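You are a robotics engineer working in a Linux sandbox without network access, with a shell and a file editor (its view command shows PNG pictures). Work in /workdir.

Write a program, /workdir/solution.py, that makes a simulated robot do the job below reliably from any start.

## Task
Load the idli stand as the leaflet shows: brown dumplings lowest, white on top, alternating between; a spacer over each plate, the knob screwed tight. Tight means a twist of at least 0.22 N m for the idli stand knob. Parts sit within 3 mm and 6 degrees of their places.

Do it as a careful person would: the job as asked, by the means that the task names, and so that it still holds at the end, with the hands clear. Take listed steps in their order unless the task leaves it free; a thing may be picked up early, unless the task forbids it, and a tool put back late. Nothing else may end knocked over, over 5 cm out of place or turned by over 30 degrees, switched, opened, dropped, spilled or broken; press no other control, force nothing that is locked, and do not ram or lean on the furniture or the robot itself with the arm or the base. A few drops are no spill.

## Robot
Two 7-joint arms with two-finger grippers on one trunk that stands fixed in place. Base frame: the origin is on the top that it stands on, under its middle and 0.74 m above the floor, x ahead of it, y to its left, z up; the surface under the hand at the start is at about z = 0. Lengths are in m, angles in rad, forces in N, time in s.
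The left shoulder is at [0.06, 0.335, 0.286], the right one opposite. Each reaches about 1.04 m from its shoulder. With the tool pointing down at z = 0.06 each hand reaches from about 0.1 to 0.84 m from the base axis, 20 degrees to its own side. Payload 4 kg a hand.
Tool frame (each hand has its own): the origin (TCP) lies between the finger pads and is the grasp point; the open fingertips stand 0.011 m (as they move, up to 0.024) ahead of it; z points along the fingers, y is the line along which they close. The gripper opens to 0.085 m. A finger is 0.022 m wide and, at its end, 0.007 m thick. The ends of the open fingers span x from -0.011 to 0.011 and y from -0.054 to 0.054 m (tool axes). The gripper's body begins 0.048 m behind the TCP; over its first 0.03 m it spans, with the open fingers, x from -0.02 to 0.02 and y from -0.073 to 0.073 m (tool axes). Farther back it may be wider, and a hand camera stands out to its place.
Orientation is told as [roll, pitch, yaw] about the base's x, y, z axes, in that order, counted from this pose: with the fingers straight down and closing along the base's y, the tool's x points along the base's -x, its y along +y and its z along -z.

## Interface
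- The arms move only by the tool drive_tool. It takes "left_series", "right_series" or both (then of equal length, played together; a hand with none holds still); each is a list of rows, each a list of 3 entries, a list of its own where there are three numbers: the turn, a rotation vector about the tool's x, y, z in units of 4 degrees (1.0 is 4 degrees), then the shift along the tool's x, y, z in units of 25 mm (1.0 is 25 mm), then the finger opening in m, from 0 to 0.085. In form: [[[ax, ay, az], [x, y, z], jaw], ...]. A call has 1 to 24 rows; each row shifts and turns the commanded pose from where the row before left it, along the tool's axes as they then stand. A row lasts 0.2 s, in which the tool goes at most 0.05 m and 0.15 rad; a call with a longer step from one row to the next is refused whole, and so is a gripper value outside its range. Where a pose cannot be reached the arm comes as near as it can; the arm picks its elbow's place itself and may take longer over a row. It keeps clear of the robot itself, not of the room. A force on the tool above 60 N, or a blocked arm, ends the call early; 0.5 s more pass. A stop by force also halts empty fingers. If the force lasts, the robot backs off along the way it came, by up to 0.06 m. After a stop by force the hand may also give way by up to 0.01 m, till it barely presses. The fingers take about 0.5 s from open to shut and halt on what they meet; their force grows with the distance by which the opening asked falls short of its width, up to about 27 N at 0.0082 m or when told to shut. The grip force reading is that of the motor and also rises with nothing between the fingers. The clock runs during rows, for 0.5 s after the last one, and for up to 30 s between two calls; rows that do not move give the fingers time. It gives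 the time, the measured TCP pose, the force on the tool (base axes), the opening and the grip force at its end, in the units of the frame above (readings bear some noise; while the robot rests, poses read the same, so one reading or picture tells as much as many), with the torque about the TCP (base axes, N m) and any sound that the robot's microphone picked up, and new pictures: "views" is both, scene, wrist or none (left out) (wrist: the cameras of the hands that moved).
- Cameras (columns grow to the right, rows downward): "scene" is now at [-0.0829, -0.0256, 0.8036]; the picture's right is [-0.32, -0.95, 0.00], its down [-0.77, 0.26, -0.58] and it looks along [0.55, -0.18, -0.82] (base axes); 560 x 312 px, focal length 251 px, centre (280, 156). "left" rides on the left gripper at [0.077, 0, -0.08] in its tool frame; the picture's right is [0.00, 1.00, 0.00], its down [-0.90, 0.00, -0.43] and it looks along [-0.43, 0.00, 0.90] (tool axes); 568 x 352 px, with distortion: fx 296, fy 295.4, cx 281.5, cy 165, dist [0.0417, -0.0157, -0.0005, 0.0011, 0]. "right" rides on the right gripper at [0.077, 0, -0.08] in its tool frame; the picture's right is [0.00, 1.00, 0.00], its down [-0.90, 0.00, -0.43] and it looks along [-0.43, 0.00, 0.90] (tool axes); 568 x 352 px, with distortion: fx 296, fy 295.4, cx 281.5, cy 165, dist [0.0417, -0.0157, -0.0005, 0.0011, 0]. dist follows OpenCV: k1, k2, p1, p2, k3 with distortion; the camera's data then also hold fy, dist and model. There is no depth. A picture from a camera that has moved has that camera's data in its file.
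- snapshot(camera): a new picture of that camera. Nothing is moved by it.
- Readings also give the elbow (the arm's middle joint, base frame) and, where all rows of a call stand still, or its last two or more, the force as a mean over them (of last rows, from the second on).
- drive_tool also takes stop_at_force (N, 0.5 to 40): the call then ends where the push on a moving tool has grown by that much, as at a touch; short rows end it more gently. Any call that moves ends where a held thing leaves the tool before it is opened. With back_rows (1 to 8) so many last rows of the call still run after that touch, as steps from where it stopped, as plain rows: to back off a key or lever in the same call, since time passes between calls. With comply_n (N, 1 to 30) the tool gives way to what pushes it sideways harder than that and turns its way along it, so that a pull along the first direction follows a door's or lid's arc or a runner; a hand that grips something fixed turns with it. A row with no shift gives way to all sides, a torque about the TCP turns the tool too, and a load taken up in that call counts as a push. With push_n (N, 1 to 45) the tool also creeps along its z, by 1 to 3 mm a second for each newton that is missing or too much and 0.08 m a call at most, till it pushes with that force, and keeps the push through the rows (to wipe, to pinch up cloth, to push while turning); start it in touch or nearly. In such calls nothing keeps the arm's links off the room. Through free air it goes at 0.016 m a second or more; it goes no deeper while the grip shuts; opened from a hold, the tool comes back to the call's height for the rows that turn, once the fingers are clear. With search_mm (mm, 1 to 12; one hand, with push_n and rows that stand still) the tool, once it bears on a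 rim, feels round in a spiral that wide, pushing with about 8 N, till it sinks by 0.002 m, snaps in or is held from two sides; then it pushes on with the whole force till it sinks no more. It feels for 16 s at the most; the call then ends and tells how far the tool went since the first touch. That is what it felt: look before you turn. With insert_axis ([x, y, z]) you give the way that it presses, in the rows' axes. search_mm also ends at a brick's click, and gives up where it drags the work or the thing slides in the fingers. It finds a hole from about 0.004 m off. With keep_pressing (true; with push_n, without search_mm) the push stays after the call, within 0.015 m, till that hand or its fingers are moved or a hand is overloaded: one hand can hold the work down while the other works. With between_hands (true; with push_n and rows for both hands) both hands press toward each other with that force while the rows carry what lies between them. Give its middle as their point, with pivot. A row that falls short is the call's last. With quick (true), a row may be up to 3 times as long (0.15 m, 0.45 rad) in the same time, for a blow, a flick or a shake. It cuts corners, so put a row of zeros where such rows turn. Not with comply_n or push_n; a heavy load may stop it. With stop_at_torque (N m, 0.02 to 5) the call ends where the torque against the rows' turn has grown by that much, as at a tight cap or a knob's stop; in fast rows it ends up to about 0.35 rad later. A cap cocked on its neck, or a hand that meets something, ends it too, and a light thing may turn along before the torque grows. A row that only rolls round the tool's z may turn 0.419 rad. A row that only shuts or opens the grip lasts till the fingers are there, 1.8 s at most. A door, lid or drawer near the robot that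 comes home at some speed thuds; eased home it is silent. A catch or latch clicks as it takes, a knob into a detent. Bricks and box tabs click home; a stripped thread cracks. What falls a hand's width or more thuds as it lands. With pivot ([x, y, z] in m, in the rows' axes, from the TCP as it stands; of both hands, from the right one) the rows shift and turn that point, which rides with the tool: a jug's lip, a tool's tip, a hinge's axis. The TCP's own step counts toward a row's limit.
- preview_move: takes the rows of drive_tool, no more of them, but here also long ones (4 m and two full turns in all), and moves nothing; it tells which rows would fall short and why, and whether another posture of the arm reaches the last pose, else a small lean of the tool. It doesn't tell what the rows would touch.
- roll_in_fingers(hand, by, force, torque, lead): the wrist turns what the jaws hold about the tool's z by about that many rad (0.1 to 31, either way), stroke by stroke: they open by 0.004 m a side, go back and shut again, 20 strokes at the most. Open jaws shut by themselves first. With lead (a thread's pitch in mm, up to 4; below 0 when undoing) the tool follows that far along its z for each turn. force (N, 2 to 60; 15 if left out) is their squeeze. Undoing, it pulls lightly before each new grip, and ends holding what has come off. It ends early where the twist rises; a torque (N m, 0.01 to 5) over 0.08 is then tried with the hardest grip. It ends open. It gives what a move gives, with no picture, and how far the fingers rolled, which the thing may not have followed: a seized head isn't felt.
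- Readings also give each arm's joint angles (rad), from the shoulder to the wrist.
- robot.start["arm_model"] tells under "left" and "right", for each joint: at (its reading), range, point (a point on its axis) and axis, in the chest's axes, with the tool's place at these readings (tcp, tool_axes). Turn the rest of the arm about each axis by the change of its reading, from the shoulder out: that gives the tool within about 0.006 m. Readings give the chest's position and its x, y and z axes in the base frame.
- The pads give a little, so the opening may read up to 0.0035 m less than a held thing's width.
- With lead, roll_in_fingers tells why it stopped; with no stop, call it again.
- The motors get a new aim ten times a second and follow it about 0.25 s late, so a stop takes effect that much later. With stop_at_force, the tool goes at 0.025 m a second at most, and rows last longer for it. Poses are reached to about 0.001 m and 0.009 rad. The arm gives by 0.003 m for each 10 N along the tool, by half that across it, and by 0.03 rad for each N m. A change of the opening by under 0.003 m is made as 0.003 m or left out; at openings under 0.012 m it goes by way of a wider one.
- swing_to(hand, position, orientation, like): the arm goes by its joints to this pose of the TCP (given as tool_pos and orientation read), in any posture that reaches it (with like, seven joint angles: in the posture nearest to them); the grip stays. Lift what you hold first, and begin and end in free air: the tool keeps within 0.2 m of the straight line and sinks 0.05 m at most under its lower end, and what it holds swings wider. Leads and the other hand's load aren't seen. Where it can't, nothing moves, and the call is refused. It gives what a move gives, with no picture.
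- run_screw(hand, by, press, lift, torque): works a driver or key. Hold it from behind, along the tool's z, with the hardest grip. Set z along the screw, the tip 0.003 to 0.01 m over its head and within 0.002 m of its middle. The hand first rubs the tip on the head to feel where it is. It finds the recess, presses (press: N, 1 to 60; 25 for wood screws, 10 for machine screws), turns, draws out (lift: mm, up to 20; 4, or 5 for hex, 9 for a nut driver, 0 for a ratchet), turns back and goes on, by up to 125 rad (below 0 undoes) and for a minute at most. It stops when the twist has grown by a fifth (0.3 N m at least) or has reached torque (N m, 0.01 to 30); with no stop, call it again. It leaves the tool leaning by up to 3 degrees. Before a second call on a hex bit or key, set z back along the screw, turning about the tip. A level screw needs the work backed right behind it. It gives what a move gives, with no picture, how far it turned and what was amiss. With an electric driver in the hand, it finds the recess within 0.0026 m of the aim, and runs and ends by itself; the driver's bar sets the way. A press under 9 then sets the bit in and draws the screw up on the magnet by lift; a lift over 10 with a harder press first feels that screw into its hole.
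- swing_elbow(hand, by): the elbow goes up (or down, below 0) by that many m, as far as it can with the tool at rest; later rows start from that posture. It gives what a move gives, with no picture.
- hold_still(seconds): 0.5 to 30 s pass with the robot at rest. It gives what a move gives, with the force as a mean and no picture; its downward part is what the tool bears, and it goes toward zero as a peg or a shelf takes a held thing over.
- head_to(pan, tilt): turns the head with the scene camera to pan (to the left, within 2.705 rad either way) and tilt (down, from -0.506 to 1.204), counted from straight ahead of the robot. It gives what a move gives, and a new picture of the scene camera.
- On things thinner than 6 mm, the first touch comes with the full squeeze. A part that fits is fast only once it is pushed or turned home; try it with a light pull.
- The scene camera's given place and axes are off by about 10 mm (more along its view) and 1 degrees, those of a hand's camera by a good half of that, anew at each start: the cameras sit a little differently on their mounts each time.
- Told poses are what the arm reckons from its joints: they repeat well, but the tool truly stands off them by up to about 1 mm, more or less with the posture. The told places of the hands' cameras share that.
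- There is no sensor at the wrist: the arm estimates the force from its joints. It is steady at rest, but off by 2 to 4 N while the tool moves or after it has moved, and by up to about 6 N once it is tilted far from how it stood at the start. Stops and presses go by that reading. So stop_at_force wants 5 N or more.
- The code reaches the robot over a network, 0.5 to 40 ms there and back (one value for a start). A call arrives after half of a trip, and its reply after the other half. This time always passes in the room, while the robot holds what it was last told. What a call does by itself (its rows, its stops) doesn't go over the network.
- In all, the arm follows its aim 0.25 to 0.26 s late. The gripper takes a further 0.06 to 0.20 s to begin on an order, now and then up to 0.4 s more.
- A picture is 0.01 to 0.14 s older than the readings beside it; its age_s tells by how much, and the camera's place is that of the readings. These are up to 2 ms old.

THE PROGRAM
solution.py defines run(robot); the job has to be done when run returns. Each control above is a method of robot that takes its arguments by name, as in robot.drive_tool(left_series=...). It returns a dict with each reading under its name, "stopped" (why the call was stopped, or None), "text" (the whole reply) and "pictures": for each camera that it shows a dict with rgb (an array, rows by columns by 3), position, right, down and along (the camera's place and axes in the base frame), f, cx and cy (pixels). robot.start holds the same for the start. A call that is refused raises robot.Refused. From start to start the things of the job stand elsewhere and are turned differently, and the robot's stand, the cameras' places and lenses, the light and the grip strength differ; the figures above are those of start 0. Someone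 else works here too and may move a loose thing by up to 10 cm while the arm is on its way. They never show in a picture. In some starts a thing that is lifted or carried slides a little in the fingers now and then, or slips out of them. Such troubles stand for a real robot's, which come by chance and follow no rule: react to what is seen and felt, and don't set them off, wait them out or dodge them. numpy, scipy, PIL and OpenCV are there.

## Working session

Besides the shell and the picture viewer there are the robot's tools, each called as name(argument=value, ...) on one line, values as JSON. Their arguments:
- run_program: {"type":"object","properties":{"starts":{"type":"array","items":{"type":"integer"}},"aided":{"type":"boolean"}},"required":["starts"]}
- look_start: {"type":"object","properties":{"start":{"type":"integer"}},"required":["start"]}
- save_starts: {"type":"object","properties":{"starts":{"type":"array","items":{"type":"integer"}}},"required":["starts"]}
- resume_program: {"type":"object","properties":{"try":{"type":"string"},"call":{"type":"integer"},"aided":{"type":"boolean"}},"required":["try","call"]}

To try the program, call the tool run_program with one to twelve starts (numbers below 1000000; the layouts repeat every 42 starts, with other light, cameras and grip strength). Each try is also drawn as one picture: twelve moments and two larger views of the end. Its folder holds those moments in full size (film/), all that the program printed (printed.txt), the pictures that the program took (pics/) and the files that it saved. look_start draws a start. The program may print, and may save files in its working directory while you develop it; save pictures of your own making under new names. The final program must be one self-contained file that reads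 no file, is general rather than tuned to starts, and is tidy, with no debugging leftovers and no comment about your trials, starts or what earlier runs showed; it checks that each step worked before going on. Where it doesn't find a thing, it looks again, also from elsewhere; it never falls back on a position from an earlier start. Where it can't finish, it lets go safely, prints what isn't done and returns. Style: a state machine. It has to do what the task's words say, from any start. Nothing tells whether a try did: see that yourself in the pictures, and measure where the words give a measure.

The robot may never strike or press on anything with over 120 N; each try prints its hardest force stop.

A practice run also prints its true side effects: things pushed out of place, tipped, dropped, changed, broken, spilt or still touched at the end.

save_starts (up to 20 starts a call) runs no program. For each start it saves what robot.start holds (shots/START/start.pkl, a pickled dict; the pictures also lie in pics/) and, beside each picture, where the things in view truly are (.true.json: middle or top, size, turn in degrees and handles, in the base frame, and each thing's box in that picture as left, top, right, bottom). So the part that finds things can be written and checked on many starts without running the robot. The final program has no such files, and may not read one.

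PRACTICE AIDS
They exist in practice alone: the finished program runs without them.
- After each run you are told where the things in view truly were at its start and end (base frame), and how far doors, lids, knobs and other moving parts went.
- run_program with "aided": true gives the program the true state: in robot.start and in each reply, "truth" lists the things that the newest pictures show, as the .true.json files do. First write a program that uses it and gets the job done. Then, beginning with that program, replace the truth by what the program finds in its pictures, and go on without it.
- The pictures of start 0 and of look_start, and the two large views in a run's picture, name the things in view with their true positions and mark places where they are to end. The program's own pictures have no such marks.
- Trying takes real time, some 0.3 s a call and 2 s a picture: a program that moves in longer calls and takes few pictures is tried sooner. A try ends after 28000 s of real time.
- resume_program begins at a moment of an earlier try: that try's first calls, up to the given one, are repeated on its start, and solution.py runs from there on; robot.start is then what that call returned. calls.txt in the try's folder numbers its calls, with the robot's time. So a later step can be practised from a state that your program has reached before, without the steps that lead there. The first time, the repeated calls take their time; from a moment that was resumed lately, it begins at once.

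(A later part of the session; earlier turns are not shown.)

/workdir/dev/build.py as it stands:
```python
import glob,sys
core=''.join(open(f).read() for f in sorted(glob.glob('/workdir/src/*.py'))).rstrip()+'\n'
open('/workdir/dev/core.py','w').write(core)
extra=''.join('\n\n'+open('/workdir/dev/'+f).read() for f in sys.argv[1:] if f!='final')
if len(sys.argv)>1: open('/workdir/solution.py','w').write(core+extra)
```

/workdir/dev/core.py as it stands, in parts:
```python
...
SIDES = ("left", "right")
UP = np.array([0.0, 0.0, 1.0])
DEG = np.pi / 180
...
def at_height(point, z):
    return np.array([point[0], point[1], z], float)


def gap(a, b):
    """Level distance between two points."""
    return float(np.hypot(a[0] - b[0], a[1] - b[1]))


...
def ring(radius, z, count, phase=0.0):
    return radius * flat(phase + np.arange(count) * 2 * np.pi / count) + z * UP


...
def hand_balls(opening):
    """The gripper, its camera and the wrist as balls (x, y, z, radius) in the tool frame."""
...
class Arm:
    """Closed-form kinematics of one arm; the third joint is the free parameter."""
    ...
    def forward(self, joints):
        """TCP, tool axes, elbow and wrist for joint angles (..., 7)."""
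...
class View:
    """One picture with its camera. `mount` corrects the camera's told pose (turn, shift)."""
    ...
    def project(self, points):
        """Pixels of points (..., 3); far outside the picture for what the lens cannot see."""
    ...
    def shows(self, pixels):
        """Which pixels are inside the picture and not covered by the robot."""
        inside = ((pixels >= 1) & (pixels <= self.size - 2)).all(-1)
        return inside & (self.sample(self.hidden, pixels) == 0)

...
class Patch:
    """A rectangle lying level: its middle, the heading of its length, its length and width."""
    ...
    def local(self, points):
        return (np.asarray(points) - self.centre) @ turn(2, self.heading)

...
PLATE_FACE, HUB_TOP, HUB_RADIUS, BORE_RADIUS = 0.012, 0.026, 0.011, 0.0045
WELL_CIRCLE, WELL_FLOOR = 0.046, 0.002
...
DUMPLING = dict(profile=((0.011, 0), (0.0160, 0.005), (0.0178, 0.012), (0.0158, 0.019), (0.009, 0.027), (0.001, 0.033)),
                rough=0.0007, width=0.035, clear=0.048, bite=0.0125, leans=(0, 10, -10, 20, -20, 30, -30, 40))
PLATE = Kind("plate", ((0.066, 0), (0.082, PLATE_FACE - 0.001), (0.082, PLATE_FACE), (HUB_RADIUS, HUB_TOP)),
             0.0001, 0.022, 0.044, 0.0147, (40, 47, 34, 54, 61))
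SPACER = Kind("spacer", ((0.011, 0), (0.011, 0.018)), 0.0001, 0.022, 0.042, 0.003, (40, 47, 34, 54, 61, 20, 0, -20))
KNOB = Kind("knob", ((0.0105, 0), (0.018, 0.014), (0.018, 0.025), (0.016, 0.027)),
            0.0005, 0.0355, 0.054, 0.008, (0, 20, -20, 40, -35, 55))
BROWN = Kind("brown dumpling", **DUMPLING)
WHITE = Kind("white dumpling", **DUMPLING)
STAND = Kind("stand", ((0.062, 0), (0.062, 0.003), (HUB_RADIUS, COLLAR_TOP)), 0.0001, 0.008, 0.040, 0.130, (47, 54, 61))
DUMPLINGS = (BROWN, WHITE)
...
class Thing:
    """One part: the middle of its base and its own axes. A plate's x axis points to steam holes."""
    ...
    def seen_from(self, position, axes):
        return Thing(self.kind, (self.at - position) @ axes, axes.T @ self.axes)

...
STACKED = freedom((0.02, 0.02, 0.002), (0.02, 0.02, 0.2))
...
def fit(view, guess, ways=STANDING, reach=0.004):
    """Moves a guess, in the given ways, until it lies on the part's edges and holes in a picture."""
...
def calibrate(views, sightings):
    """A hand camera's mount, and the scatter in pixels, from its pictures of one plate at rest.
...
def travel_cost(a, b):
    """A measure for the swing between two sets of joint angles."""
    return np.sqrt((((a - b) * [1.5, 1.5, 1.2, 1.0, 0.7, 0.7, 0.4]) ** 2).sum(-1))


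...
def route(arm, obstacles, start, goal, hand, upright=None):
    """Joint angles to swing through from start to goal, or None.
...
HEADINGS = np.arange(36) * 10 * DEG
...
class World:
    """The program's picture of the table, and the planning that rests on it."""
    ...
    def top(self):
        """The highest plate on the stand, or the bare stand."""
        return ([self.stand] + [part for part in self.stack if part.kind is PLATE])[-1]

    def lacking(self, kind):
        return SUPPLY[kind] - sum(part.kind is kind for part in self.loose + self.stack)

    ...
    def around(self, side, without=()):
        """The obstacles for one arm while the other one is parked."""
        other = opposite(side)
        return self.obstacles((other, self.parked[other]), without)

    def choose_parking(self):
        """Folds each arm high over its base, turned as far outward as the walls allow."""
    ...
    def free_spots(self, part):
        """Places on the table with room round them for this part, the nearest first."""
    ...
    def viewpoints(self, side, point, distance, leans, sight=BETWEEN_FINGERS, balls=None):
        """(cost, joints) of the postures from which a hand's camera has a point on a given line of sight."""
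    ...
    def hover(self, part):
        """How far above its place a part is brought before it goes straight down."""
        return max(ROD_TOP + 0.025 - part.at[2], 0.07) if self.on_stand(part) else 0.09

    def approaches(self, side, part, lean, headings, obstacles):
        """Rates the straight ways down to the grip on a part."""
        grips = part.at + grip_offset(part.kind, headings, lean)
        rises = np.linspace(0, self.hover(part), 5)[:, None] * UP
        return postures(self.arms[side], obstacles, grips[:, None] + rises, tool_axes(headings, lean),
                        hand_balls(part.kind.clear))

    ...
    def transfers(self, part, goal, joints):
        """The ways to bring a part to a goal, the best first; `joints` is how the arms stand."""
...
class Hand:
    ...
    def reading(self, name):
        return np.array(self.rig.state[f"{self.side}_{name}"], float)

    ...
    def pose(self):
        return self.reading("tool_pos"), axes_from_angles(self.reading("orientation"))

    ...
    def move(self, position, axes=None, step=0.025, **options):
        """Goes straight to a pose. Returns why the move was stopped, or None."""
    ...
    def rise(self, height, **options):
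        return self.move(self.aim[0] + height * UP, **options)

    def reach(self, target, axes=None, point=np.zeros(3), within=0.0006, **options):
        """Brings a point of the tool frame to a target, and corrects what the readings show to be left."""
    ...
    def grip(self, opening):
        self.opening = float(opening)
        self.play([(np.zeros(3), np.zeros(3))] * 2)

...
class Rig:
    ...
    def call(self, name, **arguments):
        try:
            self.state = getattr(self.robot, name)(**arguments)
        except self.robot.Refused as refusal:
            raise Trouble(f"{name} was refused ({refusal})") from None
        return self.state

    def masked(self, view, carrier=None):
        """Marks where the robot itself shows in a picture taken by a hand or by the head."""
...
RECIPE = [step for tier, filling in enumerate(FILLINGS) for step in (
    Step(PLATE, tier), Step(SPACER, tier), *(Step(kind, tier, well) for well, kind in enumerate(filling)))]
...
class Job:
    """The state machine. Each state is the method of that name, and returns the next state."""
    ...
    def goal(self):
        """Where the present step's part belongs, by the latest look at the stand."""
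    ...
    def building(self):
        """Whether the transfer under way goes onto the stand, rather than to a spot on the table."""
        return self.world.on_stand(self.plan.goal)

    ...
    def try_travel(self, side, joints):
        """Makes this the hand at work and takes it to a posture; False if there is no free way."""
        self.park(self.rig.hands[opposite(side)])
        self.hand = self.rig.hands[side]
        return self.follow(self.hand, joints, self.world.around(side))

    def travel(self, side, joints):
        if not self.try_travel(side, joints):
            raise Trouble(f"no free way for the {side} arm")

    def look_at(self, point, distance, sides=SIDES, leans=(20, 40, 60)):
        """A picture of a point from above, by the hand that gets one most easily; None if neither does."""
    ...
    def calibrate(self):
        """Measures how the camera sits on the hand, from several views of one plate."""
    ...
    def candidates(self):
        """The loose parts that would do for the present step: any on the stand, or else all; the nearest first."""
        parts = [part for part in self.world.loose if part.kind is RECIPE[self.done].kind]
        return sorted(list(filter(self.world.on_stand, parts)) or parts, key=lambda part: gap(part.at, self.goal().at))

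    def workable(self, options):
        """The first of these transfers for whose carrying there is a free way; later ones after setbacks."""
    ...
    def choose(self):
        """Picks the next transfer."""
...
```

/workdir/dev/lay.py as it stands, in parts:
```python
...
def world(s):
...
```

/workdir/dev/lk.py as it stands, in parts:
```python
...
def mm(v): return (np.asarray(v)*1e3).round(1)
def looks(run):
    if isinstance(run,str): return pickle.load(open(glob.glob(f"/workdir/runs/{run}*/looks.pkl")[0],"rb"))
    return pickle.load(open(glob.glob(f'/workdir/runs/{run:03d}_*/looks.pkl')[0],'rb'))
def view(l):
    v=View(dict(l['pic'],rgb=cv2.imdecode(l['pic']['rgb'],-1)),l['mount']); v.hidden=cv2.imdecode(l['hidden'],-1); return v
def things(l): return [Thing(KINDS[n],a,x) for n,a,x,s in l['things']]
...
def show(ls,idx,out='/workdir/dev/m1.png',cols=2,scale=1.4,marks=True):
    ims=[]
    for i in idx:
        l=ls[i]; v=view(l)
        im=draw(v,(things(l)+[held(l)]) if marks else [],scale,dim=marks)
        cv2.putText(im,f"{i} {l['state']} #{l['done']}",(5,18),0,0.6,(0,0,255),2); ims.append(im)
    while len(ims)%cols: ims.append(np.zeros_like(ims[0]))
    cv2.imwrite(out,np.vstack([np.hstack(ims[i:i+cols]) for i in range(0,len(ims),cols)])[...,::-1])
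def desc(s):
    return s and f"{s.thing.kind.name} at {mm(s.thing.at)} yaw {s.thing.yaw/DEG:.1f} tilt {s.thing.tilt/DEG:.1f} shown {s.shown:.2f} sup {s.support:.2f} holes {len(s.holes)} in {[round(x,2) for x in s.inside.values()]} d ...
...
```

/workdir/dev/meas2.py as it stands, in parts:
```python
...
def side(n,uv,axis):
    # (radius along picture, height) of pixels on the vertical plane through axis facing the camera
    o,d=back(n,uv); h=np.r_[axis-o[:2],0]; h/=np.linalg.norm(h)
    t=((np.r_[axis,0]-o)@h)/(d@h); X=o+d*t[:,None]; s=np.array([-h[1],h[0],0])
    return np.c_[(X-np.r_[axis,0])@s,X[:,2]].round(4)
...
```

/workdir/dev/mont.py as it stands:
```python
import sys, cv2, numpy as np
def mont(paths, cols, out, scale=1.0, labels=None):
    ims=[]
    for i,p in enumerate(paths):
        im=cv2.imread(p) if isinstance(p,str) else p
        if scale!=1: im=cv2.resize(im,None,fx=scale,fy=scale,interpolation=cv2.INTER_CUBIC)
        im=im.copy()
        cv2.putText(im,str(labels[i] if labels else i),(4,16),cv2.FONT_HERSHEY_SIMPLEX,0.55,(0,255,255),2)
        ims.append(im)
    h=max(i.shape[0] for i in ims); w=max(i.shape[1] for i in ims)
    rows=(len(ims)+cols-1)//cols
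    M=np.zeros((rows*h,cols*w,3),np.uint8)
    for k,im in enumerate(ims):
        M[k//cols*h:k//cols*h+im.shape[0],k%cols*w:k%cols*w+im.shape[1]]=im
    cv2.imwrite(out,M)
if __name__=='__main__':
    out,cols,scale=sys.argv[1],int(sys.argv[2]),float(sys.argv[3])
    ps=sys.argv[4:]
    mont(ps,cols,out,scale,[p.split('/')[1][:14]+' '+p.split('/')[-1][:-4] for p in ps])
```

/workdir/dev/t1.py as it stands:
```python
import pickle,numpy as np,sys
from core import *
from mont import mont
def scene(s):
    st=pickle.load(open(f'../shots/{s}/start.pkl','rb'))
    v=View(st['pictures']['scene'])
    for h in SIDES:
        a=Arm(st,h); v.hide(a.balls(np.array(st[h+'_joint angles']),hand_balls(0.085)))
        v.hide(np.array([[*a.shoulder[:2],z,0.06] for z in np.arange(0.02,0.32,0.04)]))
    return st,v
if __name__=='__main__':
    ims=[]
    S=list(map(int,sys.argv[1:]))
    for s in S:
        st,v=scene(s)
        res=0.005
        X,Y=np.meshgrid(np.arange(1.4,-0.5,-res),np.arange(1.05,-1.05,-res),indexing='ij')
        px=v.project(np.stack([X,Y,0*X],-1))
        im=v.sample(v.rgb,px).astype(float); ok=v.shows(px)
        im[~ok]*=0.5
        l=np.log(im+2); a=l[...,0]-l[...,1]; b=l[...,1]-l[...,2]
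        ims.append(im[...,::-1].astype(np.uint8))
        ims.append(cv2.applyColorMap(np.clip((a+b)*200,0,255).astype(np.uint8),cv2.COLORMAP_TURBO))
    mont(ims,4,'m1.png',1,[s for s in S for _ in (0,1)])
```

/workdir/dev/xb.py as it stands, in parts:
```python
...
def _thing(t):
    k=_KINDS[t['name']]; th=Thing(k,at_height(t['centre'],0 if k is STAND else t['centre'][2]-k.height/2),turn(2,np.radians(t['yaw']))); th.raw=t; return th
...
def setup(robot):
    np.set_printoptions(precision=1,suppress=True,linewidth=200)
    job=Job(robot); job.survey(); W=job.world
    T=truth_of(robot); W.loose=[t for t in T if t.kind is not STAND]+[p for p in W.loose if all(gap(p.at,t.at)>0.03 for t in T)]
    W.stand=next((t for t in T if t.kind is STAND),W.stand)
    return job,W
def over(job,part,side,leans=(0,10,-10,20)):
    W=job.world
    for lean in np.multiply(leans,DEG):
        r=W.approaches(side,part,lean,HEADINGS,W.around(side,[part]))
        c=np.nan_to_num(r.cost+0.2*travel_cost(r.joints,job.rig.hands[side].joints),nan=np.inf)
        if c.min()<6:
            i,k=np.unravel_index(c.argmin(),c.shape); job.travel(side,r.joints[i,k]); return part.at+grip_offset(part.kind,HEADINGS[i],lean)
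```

View /workdir/runs/034_start10/film.png

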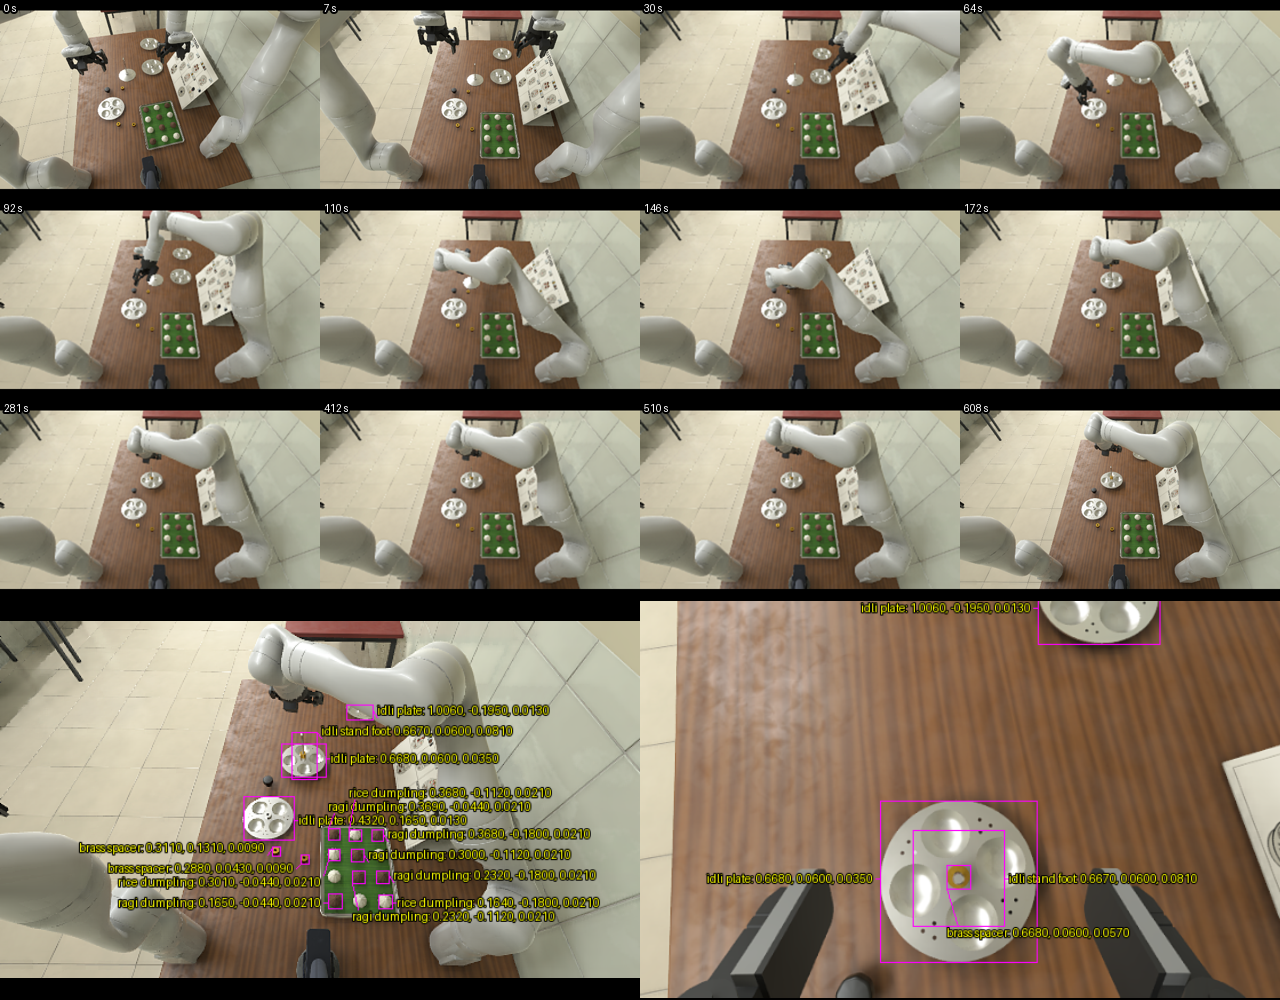

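```bash
cd /workdir; python3 dev/build.py; cat > dev/dry.py <<'E'
import sys,time,os
os.environ['OMP_NUM_THREADS']='1'; os.environ['OPENBLAS_NUM_THREADS']='1'
sys.path.insert(0,'/workdir/dev'); os.chdir('/workdir/dev')
from lay import *
np.set_printoptions(precision=3,suppress=True,linewidth=200)
class FH(Hand):
    def __init__(s,side,arm,j): s.side=side; s.arm=arm; s.j=j; s.load=None; s.mount=np.zeros(6); s.w=0.085; s.swings=0
    joints=property(lambda s:s.j); pose=property(lambda s:s.arm.forward(s.j)[:2]); width=property(lambda s:s.w)
    def swing(s,j): s.j=j; s.swings+=1
def cached(s):
    f=f'/tmp/lay{s}.pkl'
    if not os.path.exists(f):
        st,W=world(s); pickle.dump(({k:st[k] for k in('arm_model','chest position')},[(p.centre,p.heading,p.size) for p in(W.table,W.leaflet,W.tray)],[(t.kind.name,t.at,t.axes) for t in W.loose+[W.stand]]),open(f,'wb'))
    st,P,T=pickle.load(open(f,'rb')); W=World({h:Arm(st,h) for h in SIDES}); K={k.name:k for k in(PLATE,SPACER,KNOB,BROWN,WHITE,STAND)}
    W.table,W.leaflet,W.tray=[Patch(*p) for p in P]; T=[Thing(K[n],a,x) for n,a,x in T]; W.stand=T[-1]; W.loose=T[:-1]
    W.choose_parking()
    D=[t for t in W.loose if t.kind in DUMPLINGS]
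    for x in (-1.5,-0.5,0.5,1.5):
        for y in (-1,0,1):
            p=W.tray.world((x*0.0685,y*0.0685,0.004))
            if all(gap(p,t.at)>0.035 for t in D): W.loose.append(Thing(BROWN if W.lacking(BROWN)>0 else WHITE,p))
    rng=np.random.default_rng(s); made=[]
    for k in (PLATE,SPACER,KNOB):
        while W.lacking(k)>0:
            t=Thing(k,W.stand.at.copy()); S=W.free_spots(t); S=S[W.table.local(S)[:,1]<0.15]; t.at=S[rng.integers(min(len(S),120))]; W.loose.append(t); made.append(k.name)
    return W,made
def mk(s):
    W,made=cached(s); job=Job.__new__(Job)
    class R: pass
    job.rig=R(); job.rig.hands={h:FH(h,W.arms[h],W.parked[h]) for h in SIDES}
    job.world=W; job.hand=job.rig.hands['right']; job.plan=None; job.done=job.tries=job.fumbles=job.troubles=0; job.hints=[]; job.written_off=99; job.unsure=job.astray=job.tight=False
    return job,made
def dry(s,verbose=False):
    job,made=mk(s); W=job.world; t0=time.time(); out=[]; worst=0; sides=''
    while job.done<len(RECIPE) and job.tries<3 and len(out)<8:
        try:
            t1=time.time(); job.choose(); p=job.plan
            if verbose: print(job.done,p.part.kind.name,p.side,round(p.lean/DEG),round(p.cost,1),p.part.at,p.goal.at,round(time.time()-t1,1))
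            job.travel(p.side,p.pick_joints); h=job.hand
            pos,ax=h.pose; h.load=p.part.seen_from(pos-W.hover(p.part)*UP,ax); h.w=p.part.kind.width
            if p.part is W.stand: W.stand.at=p.goal.at; out.append('stand'); h.load=None; h.w=.085; h.j=p.place_joints; continue
            W.loose.remove(p.part)
            try: job.travel(p.side,p.place_joints)
            except Trouble: W.loose.append(p.part); raise
            finally: h.load=None; h.w=0.085
            worst=max(worst,p.cost); sides+=p.side[0]
            if job.building(): W.stack.append(p.goal); job.done+=1; job.tries=0
            else: W.loose.append(p.goal); out.append(f'stage#{job.done}:{p.part.kind.name[:5]}')
        except Trouble as e: job.tries+=1; out.append(f'!#{job.done}:{str(e)[:14]}')
    print(s,'OK ' if job.done==len(RECIPE) else 'FAIL',f'{time.time()-t0:.0f}s worst {worst:.1f} sw {sum(h.swings for h in job.rig.hands.values())}',sides,W.stand.at[:2],*out,made or '',flush=True)
if __name__=='__main__':
    A=[int(a) for a in sys.argv[1:] if a.isdigit()]
    if 'v' in sys.argv: dry(A[0],True)
    else:
        from multiprocessing import Pool
        with Pool(2) as P: P.map(dry,A or range(30),1)
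E
timeout 570 python3 dev/dry.py
```

```text
0 OK  17s worst 3.8 sw 60 rrrrrlllllllrrllllr [ 0.545 -0.067] ['knob']
1 OK  17s worst 3.8 sw 62 rrrrrrrrrrrrlrrrrrl [0.226 0.198] ['knob']
2 OK  20s worst 3.8 sw 75 rrrrrrrlrrrrlrrrrrlr [0.357 0.129] stage#18:knob ['knob']
3 OK  26s worst 4.6 sw 68 rrrrrrrrrrrrllrrrrl [0.271 0.196] ['spacer', 'spacer', 'spacer', 'knob']
4 FAIL 18s worst 3.4 sw 62 rrllllrrllllrrllll [0.51  0.181] !#18:no way found t !#18:no way found t !#18:no way found t ['knob']
5 OK  14s worst 4.9 sw 82 lrrlrllrrlrrrllrrrrr [ 0.345 -0.219] stage#18:knob ['knob']
7 OK  18s worst 3.6 sw 73 rrrrrrrrrrlrlrrlrll [0.357 0.189] ['knob']
6 OK  24s worst 4.7 sw 76 rrrrrrrlrrrlllrllrll [0.311 0.17 ] stage#18:knob ['spacer', 'spacer', 'knob']
8 OK  24s worst 3.7 sw 73 rrrrrrrrrrlrllrllrrr [0.308 0.186] stage#18:knob ['spacer', 'spacer', 'knob']
9 OK  22s worst 3.9 sw 72 rrrrrrrrrrrrllrrlrrl [0.332 0.128] stage#0:space ['knob']
11 OK  13s worst 5.7 sw 66 llrrrrllrrrrrrrrrrr [ 0.309 -0.259] ['spacer', 'spacer', 'knob']
10 FAIL 17s worst 4.6 sw 61 rrrlllrrllllrrllll [0.667 0.063] stand !#18:no way found t !#18:no way found t !#18:no way found t ['knob']
12 OK  14s worst 4.7 sw 80 lrrrrrllrrrrllrrrrr [ 0.315 -0.267] ['knob']
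13 OK  19s worst 3.8 sw 71 rrrrrrrrrrlllrrlllll [0.328 0.146] stage#18:knob ['knob']
14 OK  21s worst 3.8 sw 69 rrrrlrrrrrrrrlrrrrrrr [0.353 0.234] stage#0:space stage#18:knob ['knob']
15 OK  19s worst 4.3 sw 64 rrrrrrrrrrrrlrrlrrll [0.351 0.132] stage#18:knob ['knob']
16 OK  17s worst 3.2 sw 62 rrrrllllllllrrllllr [ 0.537 -0.035] ['knob']
17 OK  18s worst 4.1 sw 84 lllrlrrllrlrrrlrrrrrr [ 0.357 -0.162] stage#0:space stage#18:knob ['knob']
18 OK  20s worst 3.5 sw 71 rrrrrrrllllllllllrll [0.333 0.131] stage#18:knob ['knob']
19 OK  28s worst 3.7 sw 74 rrrrrrrrrrlrllrlrrll [0.267 0.178] stage#18:knob ['spacer', 'knob']
21 OK  19s worst 3.4 sw 69 rlrrrlrrrrlllllllll [0.427 0.143] ['knob']
22 OK  19s worst 3.8 sw 67 rrrrrlrrlrrrrrrrllll [0.441 0.159] stage#18:knob ['knob']
23 OK  17s worst 3.7 sw 70 rrrrlllrllllrrllllr [ 0.548 -0.04 ] ['knob']
24 OK  18s worst 3.6 sw 73 lrrrrlrrrrlllrrrlrll [0.4   0.243] stage#18:knob ['knob']
25 OK  19s worst 3.5 sw 72 rrrrrrrlrrlllrrllrl [0.358 0.119] ['spacer', 'knob']
26 OK  17s worst 3.8 sw 63 rrrrllllllllrrrrllr [ 0.538 -0.128] ['knob']
27 OK  20s worst 4.7 sw 70 llrlllllllrrrrlrrlr [ 0.413 -0.044] ['knob']
20 FAIL 156s worst 4.4 sw 66 lllrrllrlrlll [0.326 0.129] !#13:no free way fo !#13:no free way fo !#13:no free way fo ['spacer', 'knob']
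28 OK  17s worst 4.2 sw 69 lrrrrrrrlllllrlllll [0.335 0.148] ['knob']
29 OK  17s worst 5.0 sw 80 rrrrrrllrlrrrlrrrllr [ 0.539 -0.101] stage#0:space ['spacer', 'knob']
```

```bash
cd /workdir/dev; cat > q1.py <<'E'
from dry import *
import lk
job,_=mk(10); W=job.world
print(W.table,W.leaflet,W.tray,sep='\n'); print(W.parked)
ls=lk.looks('034_start10'); l=ls[-1]; T=lk.things(l); T=[Thing({k.name:k for k in(PLATE,SPACER,KNOB,BROWN,WHITE,STAND)}[t.kind.name],t.at,t.axes) for t in T]
W.stand=T[-1]; W.stack=[T[-2],Thing(SPACER,T[-2].at+HUB_TOP*UP)]; W.loose=T[:-2]; job.done=2
g=job.goal(); print(g.at, T[-2].yaw/DEG)
for side in SIDES:
  for lean in DUMPLING['leans']:
    r=W.approaches(side,g,lean*DEG,HEADINGS,W.around(side)); print(side,lean,round(r.cost.min(),1),np.isfinite(r.cost).sum(),end=' | ')
  print()
for p in job.candidates():
    t=time.time(); o=W.transfers(p,g,job.joints()); print(p.at,len(o),[(x.side,round(x.lean/DEG),round(x.cost,1)) for x in o[:5]],job.workable(o) is not None,time.time()-t)
E
python3 q1.py; python3 dry.py 4 v | tail -3;  python3 - <<'E'
from dry import *
for s in (4,10,20):
    W,m=cached(s); print(s,W.stand.at,[(t.kind.name,t.at[:2]) for t in W.loose if t.kind in(KNOB,SPACER)],W.table.centre,W.table.heading/DEG,W.leaflet.centre)
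E
```

```text
Patch(centre=array([ 0.5, -0. ,  0. ]), heading=np.float64(3.141592653589793), size=array([1.4, 0.9]))
Patch(centre=array([ 0.5, -0.4,  0. ]), heading=np.float64(3.141592653589793), size=array([0.4, 0.2]))
Patch(centre=array([ 0.3, -0.1,  0. ]), heading=np.float64(0.0), size=array([0.3, 0.2]))
{'left': array([-1.2, -0.1,  0. ,  1.7,  0. ,  1.6,  0. ]), 'right': array([-0. , -0.1, -0. ,  1.7, -0. ,  1.6, -0. ])}
[0.7 0.1 0. ] -37.921694138748364
left 0 inf 0 | left 10 inf 0 | left -10 inf 0 | left 20 inf 0 | left -20 inf 0 | left 30 inf 0 | left -30 inf 0 | left 40 inf 0 | 
right 0 inf 0 | right 10 inf 0 | right -10 inf 0 | right 20 inf 0 | right -20 inf 0 | right 30 inf 0 | right -30 inf 0 | right 40 inf 0 | 
[ 0.4 -0.   0. ] 0 [] False 0.8203778266906738
[ 0.4 -0.2  0. ] 0 [] False 0.6336593627929688
[ 0.3 -0.1  0. ] 0 [] False 0.7179133892059326
[ 0.2 -0.1  0. ] 0 [] False 0.6442990303039551
[ 0.2 -0.2  0. ] 0 [] False 0.49002957344055176
[ 0.2 -0.   0. ] 0 [] False 0.6022970676422119
16 white dumpling left 0 2.4 [ 0.179 -0.133  0.004] [0.479 0.147 0.112] 0.8
17 white dumpling left 10 2.8 [ 0.196 -0.199  0.005] [0.544 0.15  0.112] 0.7
4 FAIL 17s worst 3.4 sw 62 rrllllrrllllrrllll [0.51  0.181] !#18:no way found t !#18:no way found t !#18:no way found t ['knob']
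4 [0.51  0.181 0.   ] [('spacer', array([ 0.505, -0.085])), ('spacer', array([0.319, 0.109])), ('spacer', array([0.418, 0.073])), ('knob', array([0.96 , 0.241]))] [ 0.54 -0.06  0.  ] 180.0 [ 0.39  -0.383  0.   ]
10 [0.695 0.035 0.   ] [('spacer', array([0.288, 0.043])), ('spacer', array([0.311, 0.131])), ('spacer', array([0.573, 0.081])), ('knob', array([0.935, 0.275]))] [ 0.52 -0.04  0.  ] 180.0 [ 0.5   -0.367  0.   ]
20 [0.326 0.129 0.   ] [('spacer', array([0.37 , 0.025])), ('spacer', array([0.143, 0.166])), ('spacer', array([-0.154,  0.159])), ('knob', array([0.326, 0.489]))] [0.339 0.159 0.   ] 223.5 [ 0.477 -0.161  0.   ]
```

```bash
cd /workdir/dev; cat >> q1.py <<'E'
np.set_printoptions(precision=3)
print(g.at)
for hv in (0.164,0.12,0.08,0.04):
  W.hover=lambda p:hv
  for side in SIDES:
    print(hv,side,[round(float(W.approaches(side,g,lean*DEG,HEADINGS,W.around(side)).cost.min()),1) for lean in (0,10,-10,20,-20,30,-30,40,-40,50)])
del W.hover
for a in range(0,360,30):
    g=Thing(BROWN,W.top().at+ring(WELL_CIRCLE,WELL_FLOOR,1,a*DEG)[0])
    print(a,[[round(float(W.approaches(side,g,lean*DEG,HEADINGS,W.around(side)).cost.min()),1) for lean in (0,10,-10,20,-20,30,-30,40)] for side in SIDES])
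E
python3 q1.py | tail -21
```

```text
[0.713 0.065 0.024]
0.164 left [inf, inf, inf, inf, inf, inf, inf, inf, inf, 1.8]
0.164 right [inf, inf, inf, inf, inf, inf, inf, inf, inf, 3.5]
0.12 left [5.6, 5.5, 5.5, inf, inf, inf, inf, inf, inf, 1.8]
0.12 right [inf, inf, inf, inf, inf, inf, inf, inf, inf, 2.7]
0.08 left [3.0, 3.2, 3.2, inf, inf, inf, inf, inf, inf, 1.8]
0.08 right [inf, inf, inf, inf, inf, inf, inf, inf, inf, 2.5]
0.04 left [2.3, 2.6, 2.6, inf, inf, inf, inf, inf, inf, 1.7]
0.04 right [inf, inf, inf, inf, inf, inf, inf, inf, inf, 2.4]
0 [[inf, inf, inf, inf, inf, inf, inf, 2.4], [inf, inf, inf, inf, inf, inf, inf, inf]]
30 [[inf, 2.7, 2.7, 2.4, 2.4, 2.1, 2.1, 1.8], [inf, inf, inf, inf, inf, inf, inf, inf]]
60 [[2.5, 1.7, 1.7, 1.6, 1.6, 1.5, 1.5, 1.5], [inf, inf, inf, inf, inf, inf, inf, inf]]
90 [[1.9, 1.7, 1.7, 1.6, 1.6, 1.5, 1.5, 1.5], [inf, inf, inf, inf, inf, inf, inf, 1.9]]
120 [[1.8, 1.7, 1.7, 1.6, 1.6, 1.5, 1.5, 1.5], [inf, 3.3, 3.3, 1.7, 1.7, 1.5, 1.5, 1.5]]
150 [[1.8, 1.7, 1.7, 1.6, 1.6, 1.5, 1.5, 1.6], [inf, 1.7, 1.8, 1.6, 1.6, 1.5, 1.5, 1.5]]
180 [[1.8, 1.7, 1.7, 1.6, 1.6, 1.5, 1.5, 1.5], [3.5, 1.7, 1.9, 1.6, 1.6, 1.5, 1.5, 1.5]]
210 [[1.8, 1.7, 1.7, 1.6, 1.6, 1.5, 1.5, 1.5], [2.7, 1.7, 1.7, 1.6, 1.6, 1.5, 1.5, 1.6]]
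240 [[2.1, 1.7, 1.7, 1.6, 1.6, 1.5, 1.5, 1.5], [3.2, 1.7, 1.7, 1.6, 1.6, 1.5, 1.5, 1.5]]
270 [[3.8, 2.0, 2.0, 1.6, 1.6, 1.7, 1.7, 1.5], [inf, 1.7, 1.8, 1.6, 1.6, 1.5, 1.5, 1.5]]
300 [[inf, inf, inf, inf, inf, inf, inf, 1.9], [inf, 2.6, 2.6, 1.6, 1.6, 1.5, 1.5, 1.5]]
330 [[inf, inf, inf, inf, inf, inf, inf, inf], [inf, inf, inf, inf, inf, inf, inf, 1.9]]
```

```bash
cd /workdir/dev; grep -h "^choose.*dumpling" ../runs/*/log.txt | awk '{for(i=1;i<=NF;i++) if($i=="lean") print $(i+1)}' | sort -n | uniq -c | tr '\n' ';'; cat > q2.py <<'E'
from dry import *
import lk
K={k.name:k for k in(PLATE,SPACER,KNOB,BROWN,WHITE,STAND)}
job,_=mk(5); W=job.world
ls=lk.looks('034_start5'); l=ls[118]
T=[(Thing(K[n],a,x),s) for n,a,x,s in l['things']]
W.stand=T[-1][0]; W.stack=[t for t,s in T if s]; W.loose=[t for t,s in T[:-1] if not s]; job.done=18
np.set_printoptions(precision=2)
print([(t.kind.name,t.at) for t in W.loose],W.parked, W.table.centre,W.table.heading/DEG,W.leaflet.centre)
job.choose(); p=job.plan; print(p.side,p.lean/DEG,p.pick_joints,p.place_joints,p.pick_heading/DEG)
for o in W.transfers(p.part,p.goal,job.joints())[:14]:
    t=time.time(); r=route(W.arms[o.side],W.around(o.side),W.parked[o.side],o.pick_joints,hand_balls(0.085)); print(o.side,round(o.lean/DEG),round(o.cost,1),o.pick_joints,r and len(r),round(time.time()-t,1))
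print(W.arms['left'].limits.T)
E
python3 q2.py; python3 dry.py 20 v | tail -4
```

```text
      2 -30;      7 -20;      8 -10;     58 0;     54 10;     12 20;      3 30;[('knob', array([-0.11,  0.2 ,  0.  ])), ('white dumpling', array([ 0.11, -0.36,  0.  ]))] {'left': array([-0.  , -0.35,  0.  ,  1.9 ,  0.  ,  1.6 ,  0.  ]), 'right': array([-1.2 , -0.15, -0.  ,  1.7 , -0.  ,  1.6 , -0.  ])} [ 0.3 -0.2  0. ] 270.0 [ 0.62 -0.28  0.  ]
right 40.0 [ 2.42  0.93  0.35  1.3   0.43  1.18 -2.04] [ 2.37  0.93  0.7   1.47  0.14  1.1  -1.92] 20.0
right 40 2.4 [ 2.42  0.93  0.35  1.3   0.43  1.18 -2.04] None 9.4
right 40 2.4 [ 2.45  0.86  0.35  1.45  0.51  1.01 -1.99] None 9.2
right 40 2.4 [ 2.37  0.99  0.35  1.13  0.36  1.35 -2.09] None 9.4
right 55 2.6 [ 1.17  0.9  -0.35  1.68 -0.97  0.88  2.33] 3 3.4
right 55 2.6 [ 1.17  0.9  -0.35  1.68  2.17 -0.88 -0.81] None 7.7
right 55 2.7 [ 2.37  0.9  -0.    1.59  1.1   1.15 -2.42] None 9.2
right 20 2.7 [ 2.46  0.83  0.7   1.44 -0.18  0.95 -1.33] None 9.4
right 20 2.7 [ 2.44  0.87  0.7   1.36 -0.19  1.06 -1.49] None 9.4
right 20 2.7 [ 2.41  0.9   0.7   1.28 -0.2   1.16 -1.65] None 9.8
right -35 2.9 [2.38 0.89 0.35 1.32 0.36 1.14 1.17] None 9.5
right -35 3.0 [2.41 0.83 0.35 1.45 0.43 0.98 1.25] None 9.3
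right -35 3.0 [2.34 0.95 0.35 1.18 0.3  1.29 1.1 ] None 9.7
right -20 3.0 [ 2.38  0.94  0.7   1.2  -0.23  1.26  1.34] None 10.0
right -20 3.0 [ 2.41  0.9   0.7   1.28 -0.2   1.16  1.49] None 9.8
[[-3.05 -2.2  -3.05  0.03 -3.05 -2.04 -3.05]
 [ 3.05  2.2   3.05  2.53  3.05  2.04  3.05]]
13 spacer right 40 3.3 [-0.154  0.159  0.   ] [-0.154  0.159  0.   ] 35.5
13 spacer right 40 3.3 [-0.154  0.159  0.   ] [-0.154  0.159  0.   ] 36.4
13 spacer right 40 3.3 [-0.154  0.159  0.   ] [-0.154  0.159  0.   ] 37.3
20 FAIL 144s worst 4.4 sw 66 lllrrllrlrlll [0.326 0.129] !#13:no free way fo !#13:no free way fo !#13:no free way fo ['spacer', 'knob']
```

```bash
cd /workdir; python3 dev/lk.py 034_start5 119 120; grep -A12 "lean 55" runs/034_start5/log.txt | cut -c1-200 | head -24
```

```text
choose [619] looks 119-118 t1190 r929 #18 knob right lean 55 cost 2.4 from [-110.8  201.     0. ] to [ 39.2 171.    0. ] -> PICK
pick [619] looks 119-119 TROUBLE the knob is not where it was []
recover [622] looks 120-119 t1221 r940 
choose [625] looks 120-119 t1221 r940 #18 knob right lean 55 cost 2.4 from [-110.8  201.     0. ] to [ 39.2 171.    0. ] -> SEARCH
search [625] looks 120-123 t1313 r1050 lacking [0, 0, 0, 0, -1]
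choose [637] looks 124-123 t1313 r1051 #18 knob right lean 40 cost 5.1 from [ 144.3 -352.1    0. ] to [  84.3 -142.1    0. ] -> PICK
   part err n/a
   hold 0.0355 26.6
   load 125 True before n/a after n/a w 0.0355 27.1
carry [645] looks 125-125 t1330 r1060 top err [-0.9 -0.2 -0. ] yaw0.5 tilt0/0
     * 649 drive_tool stopped in row 10 (right hand): the force on the tool changed by as much as  [  89.  -136.6   33.1] F [2.0, 1.2, 2.2] Tz 0.1 w 0.0355 27.0
choose [653] looks 127-126 t1338 r1065 #18 knob left lean 0 cost 2.4 from [  84.4 -142.2    0. ] to [ 346.1 -219.2  154. ] -> PICK
   part err n/a
   hold 0.0355 26.6
   load 128 True before n/a after n/a w 0.0355 26.6
carry [664] looks 128-128 t1369 r1081 top err [ 0.3 -0.6 -0. ] yaw0.5 tilt0/0
```

```bash
cd /workdir; python3 - <<'E'
import sys; sys.path.insert(0,'/workdir/dev')
from lk import *
ls=looks('034_start5'); seen=set(); idx=[]
for i,l in enumerate(ls):
    for t in things(l):
        if t.kind is KNOB and gap(t.at,(-0.11,0.2))<0.02 and 'k' not in seen: seen.add('k'); idx.append(i-1)
        if t.kind is WHITE and gap(t.at,(0.11,-0.36))<0.02 and 'w' not in seen: seen.add('w'); idx.append(i-1)
print(idx)
for i in idx: ls[i]['things']=ls[i+1]['things']
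show(ls,idx+[119,123],cols=2,scale=1.1)
E
```

```text
[30, 42]
```

View /workdir/dev/m1.png

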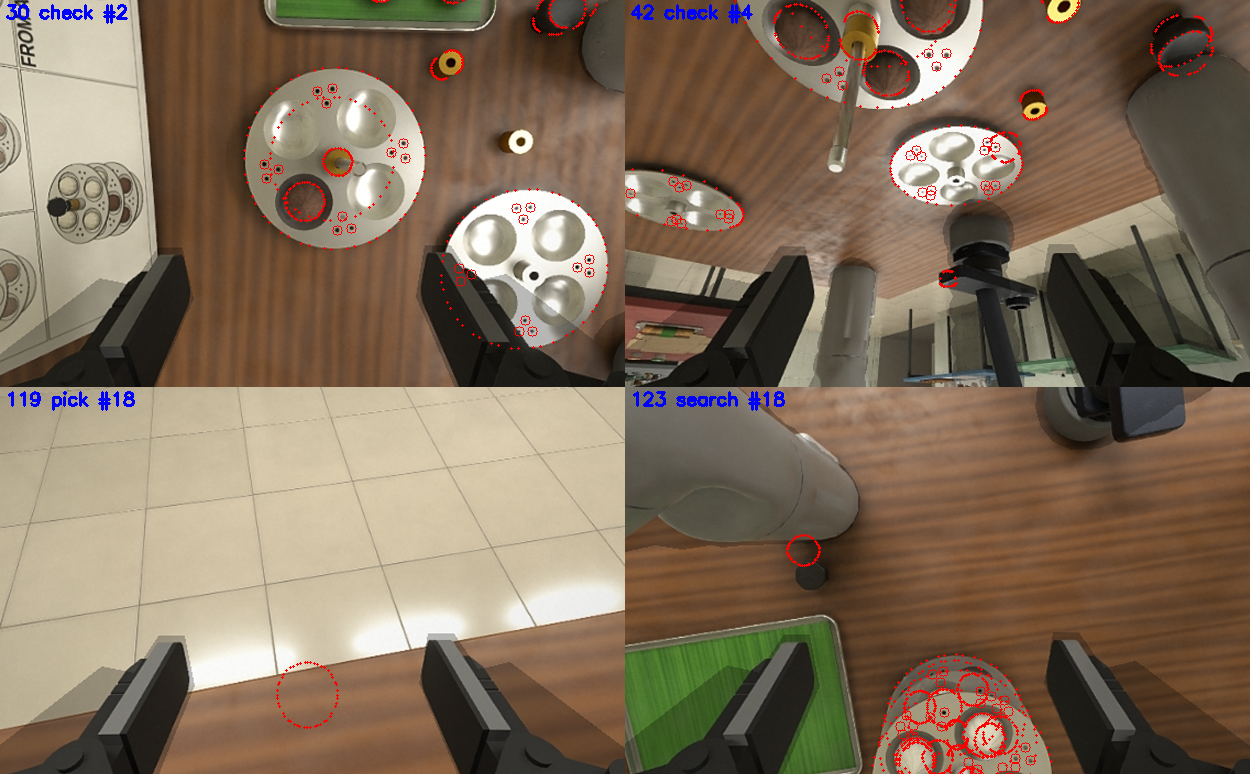

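```bash
cd /workdir; python3 - <<'E'
import sys; sys.path.insert(0,'/workdir/dev')
from lk import *
ls=looks('034_start9')
for i in range(91,101):
    l=ls[i]; v=view(l); P=[t for t in things(l) if t.kind is PLATE]
    print(i,[mm(p.at) for p in P] if i==91 else '',[desc(fit(v,p,STACKED,0.007)) for p in P if v.shows(v.project(p.middle))])
show(ls,[91,92,93,94,95,96],cols=3,scale=0.75)
E
```

```text
91 [array([461.9, 550.8,   0. ]), array([332.5, 128.7,  22. ]), array([332.5, 128.7,  66. ])] ['plate at [328.8 128.8  22.7] yaw -3.8 tilt 8.6 shown 1.00 sup 0.46 holes 3 in [4.82, 0.18, 0.05, 0.06] dl 0.26 dw -0.06', 'plate at [330.2 126.6  66. ] yaw 41.1 tilt 10.1 shown 1.00 sup 0.62 holes 4 in [4.82, 0.2, 0.05, 0.06] dl 0.35 dw -0.05']
92  [None, None]
93  [None, 'plate at [333.9 123.   81.1] yaw 41.3 tilt 1.8 shown 1.00 sup 0.65 holes 6 in [4.75, 0.21, 0.06, 0.06] dl 0.38 dw -0.16']
94  [None, 'plate at [331.  130.2  66.4] yaw 49.7 tilt 11.8 shown 1.00 sup 0.52 holes 3 in [4.8, 0.19, 0.06, 0.06] dl 0.48 dw -0.32']
95  [None, None]
96  [None, None, 'plate at [332.5 131.5  66.8] yaw 34.9 tilt 12.9 shown 1.00 sup 0.60 holes 3 in [4.7, 0.2, 0.06, 0.06] dl 0.30 dw -0.42']
97  [None, None]
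98  [None, None]
99  ['plate at [328.8 125.   29.4] yaw 71.0 tilt 2.4 shown 1.00 sup 0.54 holes 3 in [4.66, 0.23, 0.07, 0.07] dl 0.04 dw -0.02', 'plate at [331.2 125.4  71.4] yaw 40.9 tilt 6.3 shown 1.00 sup 0.58 holes 6 in [4.83, 0.22, 0.06, 0.08] dl 0.44 dw -0.24']
100  [None, None]
```

View /workdir/dev/m1.png

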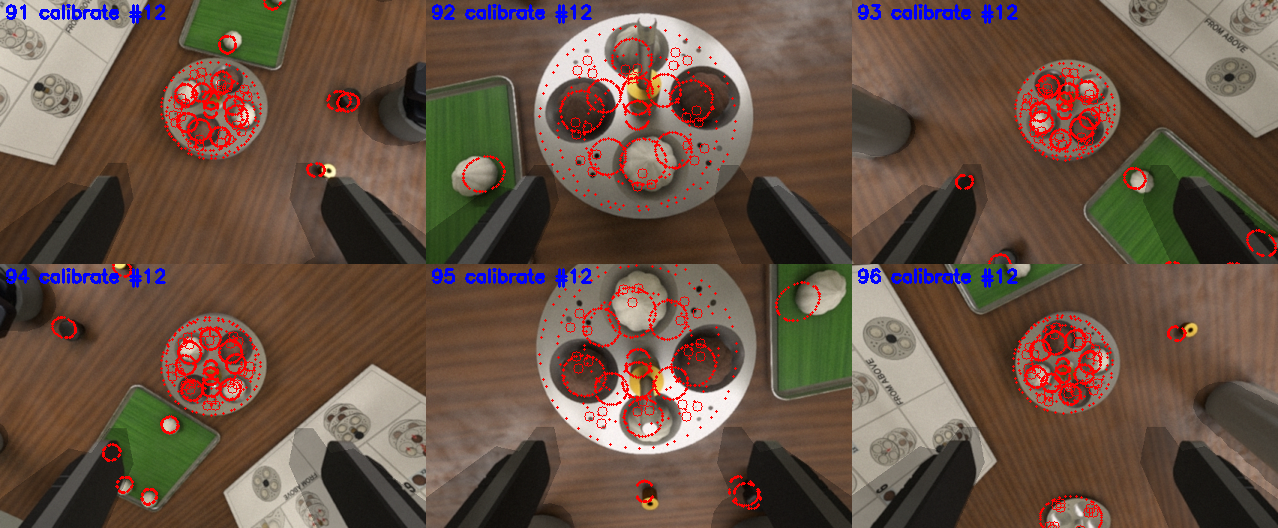

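```bash
cd /workdir/dev; cat > x8.py <<'E'
import re,pickle
def run(robot):
    log=open('log.txt','w',buffering=1); job,W=setup(robot); side='right'; looks=[]
    class P: pass
    job.plan=P(); job.plan.side=side; job.calibrate(); h=job.hand
    def st(h,os,dz=()):
        R=h.pose[1]; rows=[[[0,0,0],((dict(dz).get(i,0)*UP)@R/0.025).tolist(),o] for i,o in enumerate(os)]; h.opening=os[-1]
        s=job.rig.call('drive_tool',right_series=rows)['stopped']; return f"{h.width*1e3:.1f}/{h.reading('grasp_force'):.1f}"+('!'+''.join(re.findall(r'row (\d+)',s)) if s else '')
    def snap(tag):
        r=robot.snapshot(camera=side); v=job.rig.masked(View(r['pictures'][side],h.mount),h)
        looks.append(dict(pic=dict(v.picture,rgb=cv2.imencode('.png',v.rgb)[1]),pose=h.pose,width=h.width,side=side,mount=h.mount,truth=r['truth'],state=tag,done=0,hidden=cv2.imencode('.png',v.hidden)[1],load=None,things=[]))
        pickle.dump(looks,open('looks.pkl','wb'))
        return [_thing(t) for t in r['truth'] if t['name'] in _KINDS]
    rng=np.random.default_rng(1)
    parts=[p for p in W.loose if p.kind in DUMPLINGS][:10]+[p for p in W.loose if p.kind in(SPACER,KNOB)]
    for n,p in enumerate(parts):
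      try:
        k=p.kind; g=over(job,p,side,(-20,-10,0,20) if n%3 else (0,10,20))
        if g is None: continue
        h.opening=k.clear; h.reach(g+0.03*UP); h.reach(g,step=0.008); out=[]
        if k in DUMPLINGS:
            for i in range(4):
                st(h,[0.042,0.0375]); h.aim=h.pose; h.reach(g,within=0.001)
                out.append(st(h,[0.034]*12,((1,0.005),))); h.aim=h.pose; h.reach(g,within=0.001)
            st(h,[0.042,0.0375]); out.append(st(h,[0.0335]*4,((1,0.005),)))
        else: h.grip(0)
        h.aim=h.pose; h.rise(0.10,step=0.015); W.loose.remove(p)
        height=(0.03,0.08,0.05,0.15)[n%4]; goal=None
        for pt in W.free_spots(Thing(k,np.array([0.42,-0.05,0])))[:60:2]:
            t=Thing(k,pt); W.hover=lambda _:max(height,0.09)
            g=over(job,t,side,((60,50) if n%3 else (0,10))); del W.hover
            if g is not None: goal=t; break
        h.move(g+height*UP); w=f"{h.width*1e3:.1f}/{h.reading('grasp_force'):.1f}"; h.grip(0.085); h.rise(0.12)
        T=[t for t in snap(f'{n} drop') if t.kind is k]; t=min(T,key=lambda t:gap(t.at,goal.at)) if T else goal
        if gap(t.at,goal.at)>0.2: t=goal
        W.loose.append(Thing(k,at_height(t.at,0)))
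        mid=at_height(t.at,0.012)
        job.look_at(mid,0.17,[side],(20,))
        T=[x for x in snap(f'{n} top') if x.kind is k and gap(x.at,mid)<0.05]
        print(n,k.name,'h',height,'turned' if n%3 else 'level',*out,w,'rolled',mm(t.at-goal.at)[:2],[(x.raw['centre'],x.raw['tilt'],x.raw['yaw'],x.raw.get('size')) for x in T],file=log)
        O=sorted(W.viewpoints(side,mid,0.18,(65,)),key=lambda o:o[0]+0.3*travel_cost(o[1],h.joints))
        for i in range(2):
            if not O: break
            j=O[0][1]; a=h.arm.forward(j)[1][:,2]; O=[o for o in O if h.arm.forward(o[1])[1][:,2]@a<0.55]
            if job.try_travel(side,j): snap(f'{n} side')
      except Trouble as e: print(n,'trouble',e,file=log); h.aim=h.pose; h.grip(0.085); h.rise(0.08)
E
cd ..; python3 dev/build.py xb.py x8.py
```

```text
(no output)
```

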